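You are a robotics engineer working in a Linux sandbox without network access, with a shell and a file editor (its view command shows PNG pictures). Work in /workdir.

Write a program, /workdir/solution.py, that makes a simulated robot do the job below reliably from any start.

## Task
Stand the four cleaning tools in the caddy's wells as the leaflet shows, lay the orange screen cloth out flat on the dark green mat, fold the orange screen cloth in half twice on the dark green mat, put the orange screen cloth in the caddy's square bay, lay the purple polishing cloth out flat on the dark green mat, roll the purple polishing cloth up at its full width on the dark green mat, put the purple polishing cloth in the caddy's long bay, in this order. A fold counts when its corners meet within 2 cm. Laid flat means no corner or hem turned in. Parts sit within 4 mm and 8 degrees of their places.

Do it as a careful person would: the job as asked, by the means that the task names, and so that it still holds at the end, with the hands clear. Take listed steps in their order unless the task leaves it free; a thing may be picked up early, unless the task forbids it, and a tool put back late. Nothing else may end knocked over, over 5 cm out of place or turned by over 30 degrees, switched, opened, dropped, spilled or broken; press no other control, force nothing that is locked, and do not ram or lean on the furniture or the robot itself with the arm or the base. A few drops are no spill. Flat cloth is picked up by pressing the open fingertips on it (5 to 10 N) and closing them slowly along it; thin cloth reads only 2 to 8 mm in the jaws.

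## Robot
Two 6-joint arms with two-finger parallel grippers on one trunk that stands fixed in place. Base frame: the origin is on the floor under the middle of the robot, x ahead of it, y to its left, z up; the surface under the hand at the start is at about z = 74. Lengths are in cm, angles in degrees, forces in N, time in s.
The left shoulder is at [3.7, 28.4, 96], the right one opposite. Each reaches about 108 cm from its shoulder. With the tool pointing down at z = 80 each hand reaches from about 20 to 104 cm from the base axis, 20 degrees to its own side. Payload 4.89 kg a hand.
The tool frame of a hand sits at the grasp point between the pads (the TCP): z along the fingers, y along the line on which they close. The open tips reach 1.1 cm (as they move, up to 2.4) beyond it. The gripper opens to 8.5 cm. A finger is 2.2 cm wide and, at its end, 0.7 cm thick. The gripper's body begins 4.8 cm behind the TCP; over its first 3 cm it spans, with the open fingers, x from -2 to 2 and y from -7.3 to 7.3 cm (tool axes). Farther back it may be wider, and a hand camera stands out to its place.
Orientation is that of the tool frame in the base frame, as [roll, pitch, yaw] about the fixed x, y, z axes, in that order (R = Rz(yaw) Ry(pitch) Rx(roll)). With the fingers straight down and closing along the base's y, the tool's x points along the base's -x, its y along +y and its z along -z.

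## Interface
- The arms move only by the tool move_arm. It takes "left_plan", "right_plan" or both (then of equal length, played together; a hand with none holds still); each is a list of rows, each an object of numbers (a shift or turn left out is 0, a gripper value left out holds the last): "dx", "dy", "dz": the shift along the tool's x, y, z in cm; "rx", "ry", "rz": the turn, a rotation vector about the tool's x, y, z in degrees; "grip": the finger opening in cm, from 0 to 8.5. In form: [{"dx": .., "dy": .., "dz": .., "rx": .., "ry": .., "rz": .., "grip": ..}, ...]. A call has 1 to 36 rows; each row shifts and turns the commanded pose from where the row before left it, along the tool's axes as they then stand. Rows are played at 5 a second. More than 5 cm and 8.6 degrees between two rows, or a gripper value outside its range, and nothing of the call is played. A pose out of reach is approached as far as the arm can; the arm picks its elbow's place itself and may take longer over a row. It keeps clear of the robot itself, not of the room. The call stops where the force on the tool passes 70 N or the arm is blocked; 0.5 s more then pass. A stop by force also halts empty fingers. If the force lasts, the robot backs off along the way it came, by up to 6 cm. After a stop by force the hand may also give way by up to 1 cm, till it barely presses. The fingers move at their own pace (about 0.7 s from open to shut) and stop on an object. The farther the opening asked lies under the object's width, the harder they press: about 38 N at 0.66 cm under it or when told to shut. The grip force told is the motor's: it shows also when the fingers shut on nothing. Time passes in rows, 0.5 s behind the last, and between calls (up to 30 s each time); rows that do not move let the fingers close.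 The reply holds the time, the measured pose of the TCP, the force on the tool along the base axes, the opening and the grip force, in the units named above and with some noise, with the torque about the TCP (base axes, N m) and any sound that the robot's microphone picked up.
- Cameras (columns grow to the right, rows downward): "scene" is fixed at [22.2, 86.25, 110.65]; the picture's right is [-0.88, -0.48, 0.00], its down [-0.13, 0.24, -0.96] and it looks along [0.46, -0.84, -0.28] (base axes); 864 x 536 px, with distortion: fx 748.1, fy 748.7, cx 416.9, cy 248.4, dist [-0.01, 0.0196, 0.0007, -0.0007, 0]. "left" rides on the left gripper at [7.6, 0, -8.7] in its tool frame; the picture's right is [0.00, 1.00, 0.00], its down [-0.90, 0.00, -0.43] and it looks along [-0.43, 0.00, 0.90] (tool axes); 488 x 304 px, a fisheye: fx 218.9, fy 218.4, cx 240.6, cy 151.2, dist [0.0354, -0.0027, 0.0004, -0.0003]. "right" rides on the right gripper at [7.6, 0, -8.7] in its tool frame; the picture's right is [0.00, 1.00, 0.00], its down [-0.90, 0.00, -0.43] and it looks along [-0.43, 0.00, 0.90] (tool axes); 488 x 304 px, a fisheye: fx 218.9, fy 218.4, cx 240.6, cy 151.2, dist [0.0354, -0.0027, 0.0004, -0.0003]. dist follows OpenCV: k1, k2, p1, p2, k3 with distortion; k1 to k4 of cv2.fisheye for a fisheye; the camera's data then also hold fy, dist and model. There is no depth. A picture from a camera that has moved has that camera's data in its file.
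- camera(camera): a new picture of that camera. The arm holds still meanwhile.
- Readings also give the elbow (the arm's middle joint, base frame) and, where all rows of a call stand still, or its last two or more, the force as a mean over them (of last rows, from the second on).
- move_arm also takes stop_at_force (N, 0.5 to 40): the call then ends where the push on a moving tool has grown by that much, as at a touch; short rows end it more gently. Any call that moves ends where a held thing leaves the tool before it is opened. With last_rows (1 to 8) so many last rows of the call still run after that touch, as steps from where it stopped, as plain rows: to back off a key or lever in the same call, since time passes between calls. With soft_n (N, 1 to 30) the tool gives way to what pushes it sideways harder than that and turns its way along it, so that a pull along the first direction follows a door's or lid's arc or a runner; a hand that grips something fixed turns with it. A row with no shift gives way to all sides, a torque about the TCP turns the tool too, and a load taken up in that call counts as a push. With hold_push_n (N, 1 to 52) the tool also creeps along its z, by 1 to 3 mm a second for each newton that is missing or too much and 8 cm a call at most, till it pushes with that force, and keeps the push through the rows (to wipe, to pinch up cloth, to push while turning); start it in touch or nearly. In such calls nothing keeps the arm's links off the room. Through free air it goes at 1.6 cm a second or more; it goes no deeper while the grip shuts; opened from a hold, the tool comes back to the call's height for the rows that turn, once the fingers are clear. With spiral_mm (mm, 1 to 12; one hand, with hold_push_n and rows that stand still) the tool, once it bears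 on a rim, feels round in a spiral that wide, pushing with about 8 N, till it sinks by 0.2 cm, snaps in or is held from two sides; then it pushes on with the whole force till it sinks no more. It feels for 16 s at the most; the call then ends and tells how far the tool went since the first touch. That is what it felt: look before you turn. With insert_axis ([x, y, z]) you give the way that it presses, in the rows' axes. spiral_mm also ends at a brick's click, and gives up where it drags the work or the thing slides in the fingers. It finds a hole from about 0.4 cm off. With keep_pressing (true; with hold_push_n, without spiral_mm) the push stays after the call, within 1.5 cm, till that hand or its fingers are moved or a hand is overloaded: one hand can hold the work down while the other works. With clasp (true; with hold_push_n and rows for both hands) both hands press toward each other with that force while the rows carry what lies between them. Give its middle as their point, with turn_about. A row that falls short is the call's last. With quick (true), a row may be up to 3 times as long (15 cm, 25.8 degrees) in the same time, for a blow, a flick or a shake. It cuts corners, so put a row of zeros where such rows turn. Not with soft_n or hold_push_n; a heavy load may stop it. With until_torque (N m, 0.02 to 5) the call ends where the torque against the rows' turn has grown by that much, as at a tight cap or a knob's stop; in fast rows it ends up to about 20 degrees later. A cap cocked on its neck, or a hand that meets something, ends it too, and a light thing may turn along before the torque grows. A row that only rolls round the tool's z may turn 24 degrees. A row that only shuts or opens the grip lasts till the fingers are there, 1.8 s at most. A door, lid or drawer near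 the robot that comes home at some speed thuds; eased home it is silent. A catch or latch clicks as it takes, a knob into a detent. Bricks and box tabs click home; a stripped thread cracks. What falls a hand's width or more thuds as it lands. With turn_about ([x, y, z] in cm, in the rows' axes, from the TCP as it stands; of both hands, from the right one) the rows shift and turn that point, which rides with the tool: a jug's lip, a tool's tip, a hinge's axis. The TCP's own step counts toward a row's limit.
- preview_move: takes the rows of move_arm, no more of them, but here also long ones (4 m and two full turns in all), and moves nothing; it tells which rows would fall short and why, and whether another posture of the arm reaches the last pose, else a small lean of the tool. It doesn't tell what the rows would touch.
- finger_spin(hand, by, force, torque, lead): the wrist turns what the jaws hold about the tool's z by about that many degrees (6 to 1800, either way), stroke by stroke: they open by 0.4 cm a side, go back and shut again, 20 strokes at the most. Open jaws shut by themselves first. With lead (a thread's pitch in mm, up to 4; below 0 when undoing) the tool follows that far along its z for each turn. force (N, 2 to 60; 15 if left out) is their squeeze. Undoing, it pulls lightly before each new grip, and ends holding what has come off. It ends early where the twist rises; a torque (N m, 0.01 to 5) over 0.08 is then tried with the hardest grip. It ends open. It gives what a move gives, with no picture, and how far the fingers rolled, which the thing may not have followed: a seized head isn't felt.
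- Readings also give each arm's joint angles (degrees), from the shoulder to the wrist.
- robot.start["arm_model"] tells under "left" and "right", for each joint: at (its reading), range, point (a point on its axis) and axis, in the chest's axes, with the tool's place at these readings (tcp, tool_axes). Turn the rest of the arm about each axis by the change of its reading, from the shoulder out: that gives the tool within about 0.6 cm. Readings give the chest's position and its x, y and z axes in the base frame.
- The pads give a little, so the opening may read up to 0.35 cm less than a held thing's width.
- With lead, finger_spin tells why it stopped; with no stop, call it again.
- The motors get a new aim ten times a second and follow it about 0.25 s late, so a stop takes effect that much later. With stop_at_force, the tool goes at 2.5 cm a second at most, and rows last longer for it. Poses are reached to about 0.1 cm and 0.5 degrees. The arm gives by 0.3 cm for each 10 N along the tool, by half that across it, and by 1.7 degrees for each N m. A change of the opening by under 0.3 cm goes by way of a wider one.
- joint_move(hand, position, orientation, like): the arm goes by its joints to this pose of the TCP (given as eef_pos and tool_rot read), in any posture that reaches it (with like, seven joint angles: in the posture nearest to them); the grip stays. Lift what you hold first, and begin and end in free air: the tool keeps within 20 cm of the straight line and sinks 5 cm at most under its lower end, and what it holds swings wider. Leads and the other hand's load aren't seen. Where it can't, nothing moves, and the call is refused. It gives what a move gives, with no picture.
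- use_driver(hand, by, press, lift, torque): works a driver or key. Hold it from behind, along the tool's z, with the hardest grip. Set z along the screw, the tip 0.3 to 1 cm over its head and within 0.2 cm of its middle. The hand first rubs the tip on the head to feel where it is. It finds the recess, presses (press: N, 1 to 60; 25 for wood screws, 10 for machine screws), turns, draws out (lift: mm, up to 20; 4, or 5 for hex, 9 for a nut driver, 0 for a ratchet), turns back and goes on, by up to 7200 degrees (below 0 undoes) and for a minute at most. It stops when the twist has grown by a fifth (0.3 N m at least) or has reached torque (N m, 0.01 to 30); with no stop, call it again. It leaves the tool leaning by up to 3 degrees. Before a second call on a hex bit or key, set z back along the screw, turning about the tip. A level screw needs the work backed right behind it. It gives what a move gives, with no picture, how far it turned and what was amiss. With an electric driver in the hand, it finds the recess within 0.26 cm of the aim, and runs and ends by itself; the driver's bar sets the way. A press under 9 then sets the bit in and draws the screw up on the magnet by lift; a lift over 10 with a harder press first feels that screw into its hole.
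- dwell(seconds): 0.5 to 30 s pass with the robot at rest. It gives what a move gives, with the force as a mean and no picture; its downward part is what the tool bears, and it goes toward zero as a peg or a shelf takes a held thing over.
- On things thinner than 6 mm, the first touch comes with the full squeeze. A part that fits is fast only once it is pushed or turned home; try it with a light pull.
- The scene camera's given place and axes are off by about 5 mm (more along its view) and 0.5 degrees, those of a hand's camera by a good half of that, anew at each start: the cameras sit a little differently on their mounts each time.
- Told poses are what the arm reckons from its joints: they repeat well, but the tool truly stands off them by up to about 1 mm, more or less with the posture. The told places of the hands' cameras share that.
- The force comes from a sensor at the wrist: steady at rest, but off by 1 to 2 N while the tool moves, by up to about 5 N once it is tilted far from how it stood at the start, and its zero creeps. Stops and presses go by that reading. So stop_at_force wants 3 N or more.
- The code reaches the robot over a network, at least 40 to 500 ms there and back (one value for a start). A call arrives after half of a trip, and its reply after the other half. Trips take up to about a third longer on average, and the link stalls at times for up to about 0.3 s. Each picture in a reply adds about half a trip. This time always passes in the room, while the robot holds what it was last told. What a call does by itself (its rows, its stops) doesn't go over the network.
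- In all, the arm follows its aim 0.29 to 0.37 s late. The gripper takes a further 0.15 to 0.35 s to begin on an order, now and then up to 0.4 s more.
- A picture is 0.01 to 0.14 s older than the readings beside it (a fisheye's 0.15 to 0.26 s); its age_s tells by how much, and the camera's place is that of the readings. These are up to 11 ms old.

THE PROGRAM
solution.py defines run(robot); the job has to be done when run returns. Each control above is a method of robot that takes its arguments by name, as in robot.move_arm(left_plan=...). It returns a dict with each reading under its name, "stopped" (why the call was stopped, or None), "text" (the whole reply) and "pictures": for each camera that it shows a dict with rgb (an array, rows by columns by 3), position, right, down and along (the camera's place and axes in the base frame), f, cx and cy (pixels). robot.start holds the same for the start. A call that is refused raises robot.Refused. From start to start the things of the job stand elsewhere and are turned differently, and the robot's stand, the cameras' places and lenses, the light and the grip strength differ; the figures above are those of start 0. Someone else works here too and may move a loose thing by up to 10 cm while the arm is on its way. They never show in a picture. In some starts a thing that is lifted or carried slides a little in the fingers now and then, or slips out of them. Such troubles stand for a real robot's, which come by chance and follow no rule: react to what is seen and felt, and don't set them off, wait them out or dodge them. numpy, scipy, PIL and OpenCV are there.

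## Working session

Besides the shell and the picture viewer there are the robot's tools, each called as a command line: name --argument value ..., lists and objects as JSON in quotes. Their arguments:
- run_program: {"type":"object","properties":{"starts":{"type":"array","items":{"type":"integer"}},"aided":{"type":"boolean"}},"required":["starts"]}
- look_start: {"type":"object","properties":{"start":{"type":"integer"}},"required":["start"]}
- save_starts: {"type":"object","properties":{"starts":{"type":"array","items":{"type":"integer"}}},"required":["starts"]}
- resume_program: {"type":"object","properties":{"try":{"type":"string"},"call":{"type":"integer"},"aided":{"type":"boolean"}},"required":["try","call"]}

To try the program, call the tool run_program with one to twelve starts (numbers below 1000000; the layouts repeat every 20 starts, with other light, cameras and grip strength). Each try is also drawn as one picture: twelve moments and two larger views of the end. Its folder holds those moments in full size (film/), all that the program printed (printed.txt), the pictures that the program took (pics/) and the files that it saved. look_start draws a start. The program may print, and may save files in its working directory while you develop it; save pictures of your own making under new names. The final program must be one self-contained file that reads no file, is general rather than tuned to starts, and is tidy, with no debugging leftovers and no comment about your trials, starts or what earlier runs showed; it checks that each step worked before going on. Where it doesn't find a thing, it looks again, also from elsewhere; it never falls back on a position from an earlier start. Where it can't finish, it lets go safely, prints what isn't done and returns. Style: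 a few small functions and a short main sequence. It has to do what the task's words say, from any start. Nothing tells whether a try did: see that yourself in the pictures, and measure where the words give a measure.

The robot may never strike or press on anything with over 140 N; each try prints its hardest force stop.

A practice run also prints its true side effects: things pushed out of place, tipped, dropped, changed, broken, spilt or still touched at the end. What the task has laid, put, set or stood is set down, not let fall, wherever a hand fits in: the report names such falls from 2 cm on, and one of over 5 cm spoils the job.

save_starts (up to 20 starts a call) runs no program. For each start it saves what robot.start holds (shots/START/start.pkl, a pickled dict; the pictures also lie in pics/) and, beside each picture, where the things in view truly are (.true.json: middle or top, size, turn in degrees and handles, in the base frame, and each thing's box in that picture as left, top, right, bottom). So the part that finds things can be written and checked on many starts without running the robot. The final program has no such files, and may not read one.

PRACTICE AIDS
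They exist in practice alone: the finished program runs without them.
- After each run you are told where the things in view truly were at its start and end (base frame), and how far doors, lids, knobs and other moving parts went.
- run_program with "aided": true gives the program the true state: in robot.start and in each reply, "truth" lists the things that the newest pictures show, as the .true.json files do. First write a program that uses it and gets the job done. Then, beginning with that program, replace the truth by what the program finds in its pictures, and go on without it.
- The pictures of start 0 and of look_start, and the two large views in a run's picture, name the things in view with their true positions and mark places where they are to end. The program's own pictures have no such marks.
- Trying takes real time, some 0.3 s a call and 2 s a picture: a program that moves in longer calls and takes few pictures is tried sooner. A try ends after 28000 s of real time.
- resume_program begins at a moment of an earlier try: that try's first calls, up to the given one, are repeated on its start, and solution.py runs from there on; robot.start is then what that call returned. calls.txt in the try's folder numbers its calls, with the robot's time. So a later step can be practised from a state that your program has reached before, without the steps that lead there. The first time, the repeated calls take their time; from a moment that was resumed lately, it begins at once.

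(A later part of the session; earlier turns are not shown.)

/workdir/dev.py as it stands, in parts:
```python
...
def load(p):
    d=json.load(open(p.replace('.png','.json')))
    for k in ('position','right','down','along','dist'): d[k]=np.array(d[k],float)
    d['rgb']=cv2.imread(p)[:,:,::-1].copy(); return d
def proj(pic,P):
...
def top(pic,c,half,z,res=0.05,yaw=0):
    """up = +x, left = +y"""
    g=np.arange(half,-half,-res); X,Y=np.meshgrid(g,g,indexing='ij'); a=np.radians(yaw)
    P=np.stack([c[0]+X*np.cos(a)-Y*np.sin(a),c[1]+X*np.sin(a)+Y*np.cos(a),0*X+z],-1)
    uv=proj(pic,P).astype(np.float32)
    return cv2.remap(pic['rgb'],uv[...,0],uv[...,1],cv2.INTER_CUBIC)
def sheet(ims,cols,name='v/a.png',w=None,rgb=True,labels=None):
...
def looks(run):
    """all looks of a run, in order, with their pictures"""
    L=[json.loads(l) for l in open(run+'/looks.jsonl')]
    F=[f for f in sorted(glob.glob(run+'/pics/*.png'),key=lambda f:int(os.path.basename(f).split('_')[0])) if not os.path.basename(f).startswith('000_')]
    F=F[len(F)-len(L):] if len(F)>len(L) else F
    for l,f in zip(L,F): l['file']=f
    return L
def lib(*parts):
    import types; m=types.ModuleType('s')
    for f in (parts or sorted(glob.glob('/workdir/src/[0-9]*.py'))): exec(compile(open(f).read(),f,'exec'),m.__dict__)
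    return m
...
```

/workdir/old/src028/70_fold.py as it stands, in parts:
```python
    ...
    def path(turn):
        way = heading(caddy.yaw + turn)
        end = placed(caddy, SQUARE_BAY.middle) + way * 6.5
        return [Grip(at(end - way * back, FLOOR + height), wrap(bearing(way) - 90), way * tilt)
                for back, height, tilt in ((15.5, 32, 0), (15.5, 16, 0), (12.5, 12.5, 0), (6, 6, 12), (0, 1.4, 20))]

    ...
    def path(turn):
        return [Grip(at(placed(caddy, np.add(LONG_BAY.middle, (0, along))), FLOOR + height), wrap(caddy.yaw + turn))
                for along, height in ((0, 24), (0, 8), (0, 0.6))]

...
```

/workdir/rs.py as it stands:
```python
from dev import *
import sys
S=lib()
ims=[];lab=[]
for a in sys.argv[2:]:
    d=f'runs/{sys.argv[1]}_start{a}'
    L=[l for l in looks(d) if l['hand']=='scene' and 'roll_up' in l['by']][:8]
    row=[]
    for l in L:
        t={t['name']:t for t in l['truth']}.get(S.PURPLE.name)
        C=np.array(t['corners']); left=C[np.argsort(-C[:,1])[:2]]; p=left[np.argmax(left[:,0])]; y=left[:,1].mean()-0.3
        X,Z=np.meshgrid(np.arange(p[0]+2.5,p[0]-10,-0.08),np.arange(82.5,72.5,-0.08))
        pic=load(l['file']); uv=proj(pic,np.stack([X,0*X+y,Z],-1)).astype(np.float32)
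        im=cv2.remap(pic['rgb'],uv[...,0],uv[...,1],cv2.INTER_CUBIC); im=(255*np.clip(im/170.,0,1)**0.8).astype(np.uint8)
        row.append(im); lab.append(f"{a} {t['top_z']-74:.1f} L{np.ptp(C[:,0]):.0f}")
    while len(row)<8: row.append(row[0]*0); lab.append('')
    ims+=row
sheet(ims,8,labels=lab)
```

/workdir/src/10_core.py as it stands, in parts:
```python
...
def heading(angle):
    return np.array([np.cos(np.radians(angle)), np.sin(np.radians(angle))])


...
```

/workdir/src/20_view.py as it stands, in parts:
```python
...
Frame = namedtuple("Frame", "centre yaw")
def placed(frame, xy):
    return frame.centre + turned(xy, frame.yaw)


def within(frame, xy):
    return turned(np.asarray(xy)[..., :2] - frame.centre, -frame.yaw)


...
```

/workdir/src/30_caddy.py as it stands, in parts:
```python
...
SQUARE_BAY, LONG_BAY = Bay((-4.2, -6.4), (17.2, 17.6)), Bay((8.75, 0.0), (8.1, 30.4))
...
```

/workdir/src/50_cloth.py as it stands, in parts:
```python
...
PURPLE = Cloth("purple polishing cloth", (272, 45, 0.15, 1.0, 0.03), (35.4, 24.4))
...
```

```bash
cd /workdir && grep -v TXT runs/062_start99/log.txt | cut -c1-170; for d in runs/063_start*; do echo "== $d $(grep -e TOOLS -e FLAT $d/log.txt | tr '\n' ' ')"; grep -e "ends" -e rolled -e 'ACT bay' -e STOWED $d/log.txt | awk '/ends/{gsub(/[\[\],]/,"",$4); gsub(/[\[\],]/,"",$5); printf "%.1f/%.1f ", $4,$5; next} {print substr($0,1,70)}' | tail -8; done; grep -h seated runs/063_*/log.txt | awk '{print $4,$5}' | sort -n | head -5 | tr '\n' ';'; sed -i 's/\[:8\]/[:12]/; s/len(row)<8/len(row)<12/; s/sheet(ims,8/sheet(ims,12/; s/-0.08/-0.1/g' rs.py; python3 rs.py 063 80 82 85 96 83 87 95 98
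```

```text
[146s/98 p4] found keyboard brush [59.65, -61.88, 74.87] [-1.0, 0.0, 0.0] true-est [-0.2   0.08] z [73.9, 77.1] tilt 88
[146s/98 p4] rim -3.55 4.34
[146s/98 p4] fallen keyboard brush [59.65, -61.88, 74.87] 180.0 [-0.42, -0.91, 0.0] true-est [-0.2   0.08] z [73.9, 77.1] tilt 88
[157s/104 p4] width 0.49
[166s/113 p6] found keyboard brush [59.64, -61.69, 74.87] [-1.0, -0.03, 0.0] true-est [-0.2   0.21] z [73.8, 77.1] tilt 88
[166s/113 p6] rim -3.61 4.34
[166s/113 p6] fallen keyboard brush [59.64, -61.69, 74.87] -178.0 [-0.42, -0.91, 0.0] true-est [-0.2   0.21] z [73.8, 77.1] tilt 88
[175s/118 p6] width 1.75
[194s/134 p8] found keyboard brush [42.62, -2.95, 74.87] [-0.42, -0.91, 0.0] true-est [-0.17  0.03] z [73.3, 76.8] tilt 89
[194s/134 p8] fallen keyboard brush [42.62, -2.95, 74.87] -115.0 [0.0, 0.0, 1.0] true-est [-0.17  0.03] z [73.3, 76.8] tilt 89
[207s/142 p8] width 1.78
[227s/158 p10] found keyboard brush [41.09, -5.95, 74.0] [0.0, 0.0, 1.0] true-est [-0.19  0.05] z [74.0, 86.1] tilt 0
[232s/164 p12] keyboard brush 0.87 true-est [-0.18 -0.04] z [74.0, 86.1] tilt 0
[238s/167 p12] width 2.31
[249s/177 p15] over well [0.0, 0.02] 0.95 true-est [-0.11  0.  ] z [80.4, 92.5] tilt 0
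[253s/180 p15] down [0.05, -0.09, 0.52]
[258s/185 p16] seated 0.78 0 true-est [-0.13 -0.08] z [74.4, 86.5] tilt 0
[262s/187 p17] seated 0.76 0 true-est [-0.13 -0.07] z [74.4, 82.9] tilt 0
== runs/063_start80 [226s/310 p38] TOOLS 0 3.0 [472s/966 p49] FLAT 
33.1/32.0 29.5/30.2 23.7/27.0 21.7/24.9 17.6/21.5 16.4/20.0 12.9/15.4 10.1/11.9 5.6/6.9 [762s/1867 p77] ACT rolled [5.91, 26.02]
[813s/1967 p81] ACT bay [5.43, 15.46] [6.72, 25.83] [0.63, 2.34, 0.38,
[813s/1967 p81] STOWED False
== runs/063_start82 [198s/291 p38] TOOLS 2 3.0 [558s/1319 p57] FLAT 
30.9/30.1 26.3/25.9 23.5/22.7 19.5/19.9 19.3/18.6 15.0/15.6 11.3/11.4 9.2/8.8 6.2/6.2 [825s/2085 p85] ACT rolled [6.44, 26.28]
[883s/2191 p89] ACT bay [6.4, 14.72] [9.32, 24.7] [5.7, 0.42, 2.44, 0.
[883s/2191 p89] STOWED False
== runs/063_start83 [194s/293 p38] TOOLS 3 2.4 [378s/723 p48] FLAT 
35.0/35.2 34.5/34.9 32.1/31.5 27.6/27.9 27.7/27.2 27.1/26.5 27.4/26.5 26.6/24.9 22.2/21.7 21.7/20.5 17.8/16.6 14.4/13.4 9.6/9.7 8.6/7.8 [720s/1809 p91] ACT rolled [8.17, 25.21]
[767s/1920 p95] ACT bay [7.09, 14.22] [8.92, 25.28] [1.99, 1.06, 0.73,
[767s/1920 p95] STOWED False
== runs/063_start84 [334s/442 p50] TOOLS 4 2.4 
== runs/063_start85 [191s/284 p38] TOOLS 5 3.0 [395s/877 p49] FLAT 
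33.0/30.7 28.5/29.7 25.3/26.7 25.4/26.5 23.5/25.1 21.2/22.7 17.6/19.2 18.8/19.8 17.9/19.2 18.4/19.5 17.8/18.8 13.3/14.1 13.1/14.1 13.3/13.4 [746s/1942 p92] ACT rolled [13.76, 26.45]
== runs/063_start86 [198s/302 p38] TOOLS 6 3.0 
== runs/063_start87 [185s/262 p38] TOOLS 7 2.4 [471s/1168 p51] FLAT 
35.0/35.3 33.7/31.0 29.4/30.6 26.3/26.9 25.4/25.1 22.0/22.0 18.0/18.3 15.2/15.3 10.6/11.2 10.2/10.2 6.1/7.1 [771s/2019 p85] ACT rolled [6.32, 26.3]
[820s/2108 p89] ACT bay [3.91, 14.54] [7.64, 25.95] [0.37, 0.89, 1.82,
[820s/2108 p89] STOWED True
== runs/063_start89 [227s/352 p38] TOOLS 9 2.4 
== runs/063_start92 [197s/290 p38] TOOLS 12 3.0 
== runs/063_start95 [262s/353 p42] TOOLS 15 2.4 [539s/1101 p55] FLAT 
35.2/34.7 35.1/34.6 31.1/30.8 29.5/27.6 26.2/26.1 22.5/23.1 20.8/20.7 17.5/17.4 14.7/14.5 14.7/14.4 11.4/10.8 8.0/7.3 [907s/2064 p92] ACT rolled [7.12, 25.77]
== runs/063_start96 [208s/316 p38] TOOLS 16 3.0 [501s/1219 p52] FLAT 
31.5/30.9 27.0/27.5 23.1/24.7 18.4/19.9 13.7/15.0 10.2/11.8 9.1/10.0 5.9/6.0 [738s/1916 p77] ACT rolled [6.79, 26.66]
[787s/2007 p81] ACT bay [3.93, 15.22] [7.67, 25.15] [2.84, 1.34, 0.2, 
[787s/2007 p81] STOWED True
== runs/063_start98 [190s/282 p39] TOOLS 18 2.4 [357s/758 p48] FLAT 
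33.2/33.2 33.7/29.6 32.2/26.3 29.4/24.5 27.6/21.7 24.9/19.3 22.0/16.9 17.1/12.9 15.3/11.1 9.7/6.7 7.5/5.3 [651s/1723 p82] ACT rolled [7.0, 25.91]
[696s/1828 p86] ACT bay [4.79, 14.71] [7.65, 25.02] [2.2, 1.6, 1.3, 1.
[696s/1828 p86] STOWED False
0.52 0;0.53 0;0.6 0;0.6 0;0.61 0;
```

View /workdir/v/a.png

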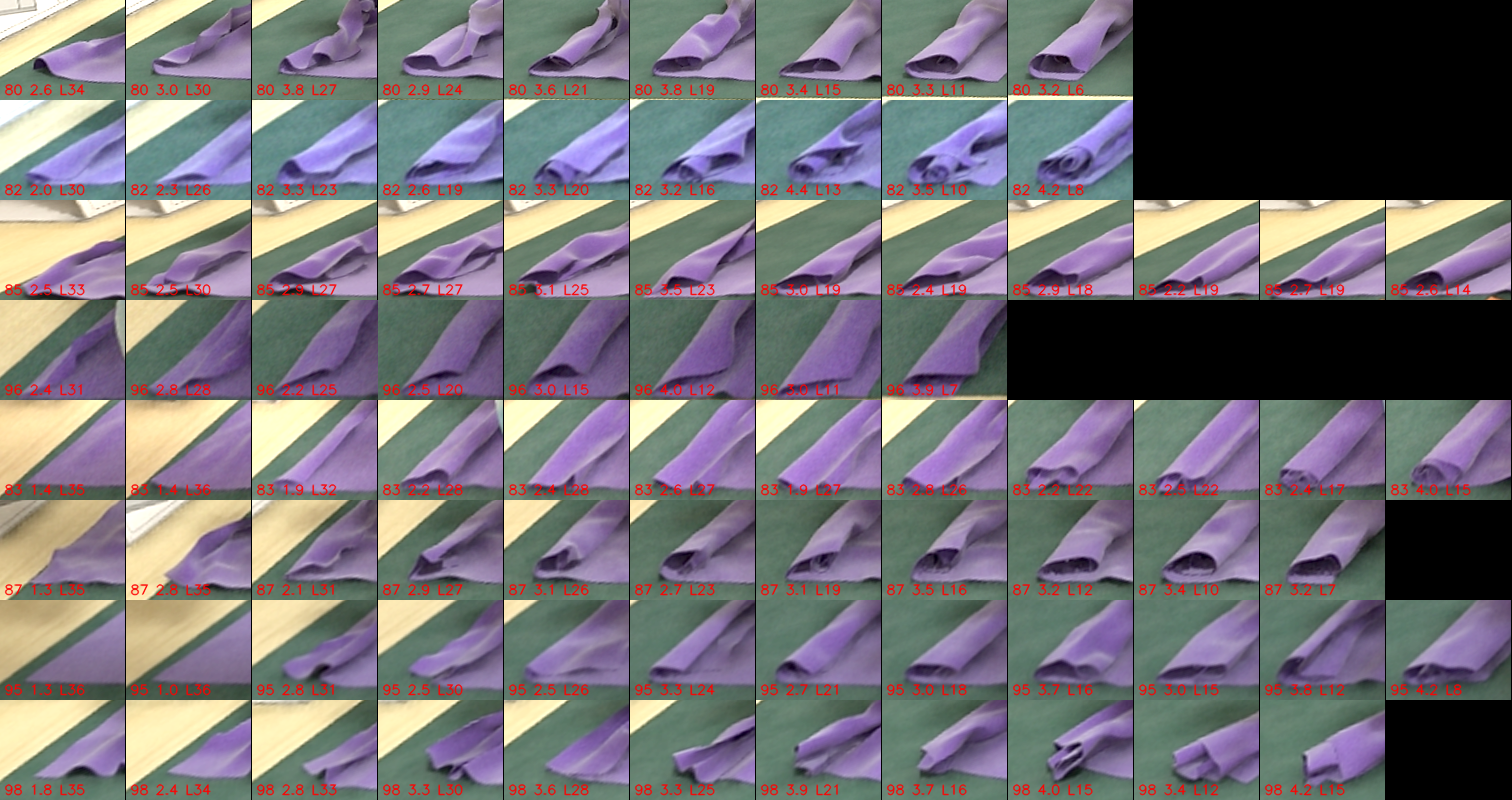

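```bash
cd /workdir && cat > rb2.py <<'E'
from dev import *
import sys
S=lib()
ims=[];lab=[]
def crop(l,p,h):
    pic=load(l['file']); u=proj(pic,p); s=h*pic['f']/np.linalg.norm(p-pic['position'])
    X,Y=np.meshgrid(np.linspace(-s,s,225),np.linspace(-s,s,225))
    im=cv2.remap(pic['rgb'],(X+u[0]).astype('f4'),(Y+u[1]).astype('f4'),cv2.INTER_CUBIC); return (255*np.clip(im/200.,0,1)**0.8).astype(np.uint8)
for d in sorted(glob.glob(f'runs/{sys.argv[1]}_start*')):
    if not os.path.exists(d+'/state.pkl'): continue
    L=looks(d)
    for i,l in enumerate(L):
        if 'in_bay' in l['by'] and 'stow_roll' in l['by']:
            T={t['name']:t for t in l['truth']}; c=S.Frame(np.array(T['cleaning caddy']['centre'][:2]),T['cleaning caddy']['yaw'])
            mid=S.placed(c,S.LONG_BAY.middle)
            for p in L[i::-1]:
                if 'roll_up' in p['by']:
                    t0={t['name']:t for t in p['truth']}.get(S.PURPLE.name)
                    if t0: break
            K0=np.array(t0['own_corners']); K=np.array(T[S.PURPLE.name]['own_corners'])
            o=np.argsort(K0[:,1]); ah=K[o[:2],:2].mean(0)-K[o[2:],:2].mean(0)
            turn=90 if ah@S.heading(c.yaw+90)>0 else -90
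            im=top(load(l['file']),mid,17,76,0.08,c.yaw+turn+90)[100:-100]
            im0=top(load(p['file']),t0['centre'],17,75.5,0.08,0)[100:-100,30:-30]
            h=L[i-2]; th={t['name']:t for t in h['truth']}.get(S.PURPLE.name)
            ims.append(np.hstack([im0,crop(h,np.array(th['centre']),16),im,crop(L[i-1],np.array([*mid,78]),15)])); lab.append(f"{d[-2:]} n{l['n']} turn {turn}")
            F=S.Frame(mid,c.yaw+turn+90); Kh=np.array(th['own_corners'])[o]
            print(d[-2:],turn,'mat',np.round(np.c_[K0[o,0]-t0['centre'][0],K0[o,2]-74],1).tolist(),'hang',np.round(np.c_[S.within(F,Kh)*[1,-1],Kh[:,2]-74.4],1).tolist(),np.round(S.within(F,np.array(th['corners']))[:,0],1))
sheet(ims,1,labels=lab)
E
python3 rb2.py 061 | cut -c1-260;  python3 rb2.py 063 | cut -c1-260; grep -v TXT runs/063_start84/log.txt | head -32 | cut -c1-150 | grep -v -e 'over well' -e seated -e down
```

```text
82 90 mat [[-1.0, 0.2], [1.6, 2.6], [-0.8, 2.8], [-3.6, 0.1]] hang [[-1.4, -6.4, 37.2], [0.2, -8.4, 41.1], [-1.0, -16.0, 23.1], [3.7, -15.2, 18.9]] [-1.4  4.1  0.6 -5.7]
83 -90 mat [[-4.1, 0.1], [-0.6, 0.5], [-1.3, 0.3], [2.6, 0.5]] hang [[-0.2, -5.8, 38.8], [0.1, -7.4, 38.9], [3.1, -13.3, 20.4], [0.7, -14.3, 20.0]] [ 3.8 -1.6 -3.3  0.9]
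86 -90 mat [[-3.6, 0.5], [-0.9, 0.6], [0.8, 0.1], [3.8, 1.4]] hang [[-1.1, -4.7, 37.6], [0.0, -10.6, 37.6], [5.9, -15.0, 22.3], [2.9, -16.0, 20.2]] [-0.3 -1.1  0.8  5.2]
86 -90 mat [[1.3, 1.4], [-0.2, 1.2], [-1.8, 0.7], [-0.2, 0.4]] hang [[0.2, -6.7, 39.4], [0.0, -9.0, 38.1], [-2.1, -15.9, 25.9], [1.9, -15.5, 20.5]] [-3.4 -0.2  0.3  0.7]
89 -90 mat [[0.5, 0.5], [-2.6, 0.1], [-0.3, 0.7], [-1.7, 0.1]] hang [[-0.1, -7.8, 39.5], [-0.3, -8.0, 36.4], [-3.1, -14.1, 22.6], [-5.5, -12.6, 19.6]] [ 2.5 -1.3 -5.6  0. ]
91 90 mat [[-0.1, 1.3], [-1.3, 0.1], [-0.5, 2.8], [-3.0, 0.6]] hang [[0.2, -7.4, 39.1], [-0.4, -7.2, 36.5], [2.7, -17.3, 22.0], [3.0, -12.9, 19.5]] [ 0.5  5.9  2.5 -2.5]
92 90 mat [[2.6, 0.1], [-2.0, 0.1], [-0.7, 3.4], [-1.1, 0.1]] hang [[-0.2, -7.6, 37.9], [-0.2, -9.0, 36.8], [-2.3, -17.6, 25.4], [0.4, -14.3, 17.6]] [-0.2  1.  -1.1 -4.7]
93 -90 mat [[-2.5, 2.4], [-0.4, 3.7], [-0.3, 0.9], [-2.0, 0.1]] hang [[-0.4, -7.6, 40.0], [0.1, -11.9, 40.7], [-2.6, -17.0, 21.9], [-1.2, -14.9, 19.2]] [ 1.2  2.7 -4.7 -0.3]
94 -90 mat [[-3.8, 0.4], [0.2, 0.7], [-1.8, 0.1], [0.1, 0.2]] hang [[-0.2, -6.2, 38.2], [0.0, -12.8, 37.3], [1.2, -11.4, 18.9], [2.4, -14.8, 16.6]] [ 0.6 -0.2  0.6  4.4]
94 -90 mat [[1.8, 1.1], [-1.3, 0.1], [0.8, 1.1], [-1.2, 0.7]] hang [[0.2, -7.2, 39.3], [-1.2, -8.5, 35.3], [1.9, -15.5, 24.1], [2.3, -14.4, 20.5]] [ 2.2 -3.6  0.1  4.2]
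95 -90 mat [[0.8, 1.4], [-0.3, 2.3], [-2.5, 0.4], [2.0, 0.5]] hang [[0.1, -7.5, 39.7], [0.1, -10.9, 39.7], [0.1, -12.6, 21.4], [-0.5, -15.5, 19.9]] [-3.9 -0.2  3.9  2.2]
96 -90 mat [[-2.3, 0.2], [-1.1, 2.2], [3.6, 0.5], [1.8, 0.1]] hang [[-1.1, -6.6, 35.7], [-0.1, -8.8, 40.5], [-2.3, -16.9, 19.5], [0.9, -16.3, 19.4]] [-1.1  3.6 -1.5 -5.6]
98 -90 mat [[0.1, 0.1], [-0.3, 2.0], [-1.8, 0.1], [-1.0, 2.2]] hang [[-0.5, -5.4, 37.1], [-0.3, -9.0, 39.4], [2.7, -14.5, 21.7], [-1.7, -17.4, 21.5]] [-2.9 -0.5  0.8  2.5]
80 -90 mat [[-1.1, 2.8], [-2.3, 1.0], [-0.6, 0.5], [-3.1, 0.1]] hang [[-1.5, -6.8, 42.1], [-0.3, -8.1, 37.9], [-3.0, -13.8, 26.5], [-2.2, -13.5, 19.7]] [ 1.9 -3.6 -6.1  0. ]
82 90 mat [[-2.5, 0.8], [-1.5, 2.4], [-0.9, 0.1], [-0.5, 1.7]] hang [[-0.4, -6.9, 38.6], [-0.2, -11.8, 39.0], [2.8, -13.4, 19.5], [-0.8, -16.1, 18.9]] [ 0.4  4.9 -0.6 -3.5]
83 -90 mat [[-5.6, 0.1], [-0.2, 0.7], [4.3, 2.1], [-2.6, 0.6]] hang [[-0.1, -6.6, 37.8], [0.1, -10.1, 38.9], [2.3, -17.7, 20.1], [-0.1, -12.5, 19.4]] [ 4.8 -0.4 -0.1  0.4]
87 -90 mat [[1.4, 2.8], [-0.6, 0.1], [1.3, 0.8], [-2.2, 0.1]] hang [[0.3, -6.4, 39.8], [0.0, -8.3, 37.2], [-0.4, -16.3, 22.8], [3.2, -14.5, 19.3]] [-0.2 -0.1  0.3  4.5]
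96 -90 mat [[0.5, 2.2], [-0.9, 0.1], [-1.5, 3.0], [-4.5, 0.6]] hang [[-0.8, -6.4, 40.1], [-0.3, -7.7, 36.0], [-2.6, -16.3, 25.8], [0.5, -13.1, 19.3]] [-0.8 -0.1 -0.5 -4. ]
98 -90 mat [[-5.8, 0.4], [-5.0, 2.1], [2.3, 0.1], [4.3, 0.1]] hang [[-1.0, -5.4, 39.2], [-0.4, -10.1, 40.3], [2.5, -12.7, 21.6], [-2.3, -15.2, 20.4]] [-0.7 -1.   0.3  2.1]
[50s/140 p13] swab tube 0.84 true-est [-0.05  0.01] z [74.0, 82.5] tilt 0
[57s/144 p13] width 2.64
[60s/148 p14] slide 0.6 0.75
[85s/179 p19] screen cleaner bottle 0.65 true-est [0.02 0.01] z [74.0, 86.4] tilt 0
[93s/185 p19] width 3.56
[126s/229 p22] spiral [0.07, -0.07, 0.86]
[139s/247 p25] keyboard brush 0.61 true-est [-0.13 -0.04] z [74.0, 86.1] tilt 0
[146s/252 p25] width 2.33
[175s/292 p31] air blower 0.9 true-est [-0.08 -0.04] z [74.0, 86.6] tilt 0
[183s/297 p31] width 4.03
   STOP 185.0 stopped in row 6 (right hand): the held thing left the tool; the commanded pose is now the measured one
[194s/309 p33] found air blower [78.4, -1.19, 76.28] [0.1, 0.99, 0.0] true-est [-0.06 -0.18] z [73.1, 79.5] tilt 90
[194s/309 p33] rim inf 7.16
[194s/309 p33] fallen air blower [78.4, -1.19, 76.28] 84.0 [-0.42, -0.91, 0.0] true-est [-0.06 -0.18] z [73.1, 79.5] tilt 90
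[205s/317 p33] width 4.53
[229s/338 p35] found air blower [57.76, -13.44, 76.28] [-0.41, -0.91, 0.0] true-est [0.   0.19] z [73.1, 79.6] tilt 90
[229s/338 p35] fallen air blower [57.76, -13.44, 76.28] -114.0 [0.0, 0.0, 1.0] true-est [0.   0.19] z [73.1, 79.6] tilt 90
[241s/346 p35] width 4.56
[263s/365 p37] found air blower [56.38, -16.98, 74.0] [0.0, 0.0, 1.0] true-est [-0.08 -0.02] z [74.0, 86.6] tilt 0
[269s/373 p39] air blower 0.89 true-est [-0.04 -0.03] z [74.0, 86.6] tilt 0
[278s/379 p39] width 3.97
   STOP 279.7 stopped in row 6 (right hand): the held thing left the tool; the commanded pose is now the measured one
[289s/389 p41] found air blower [56.42, -16.97, 74.0] [0.0, 0.0, 1.0] true-est [-0.02 -0.03] z [74.0, 86.6] tilt 0
```

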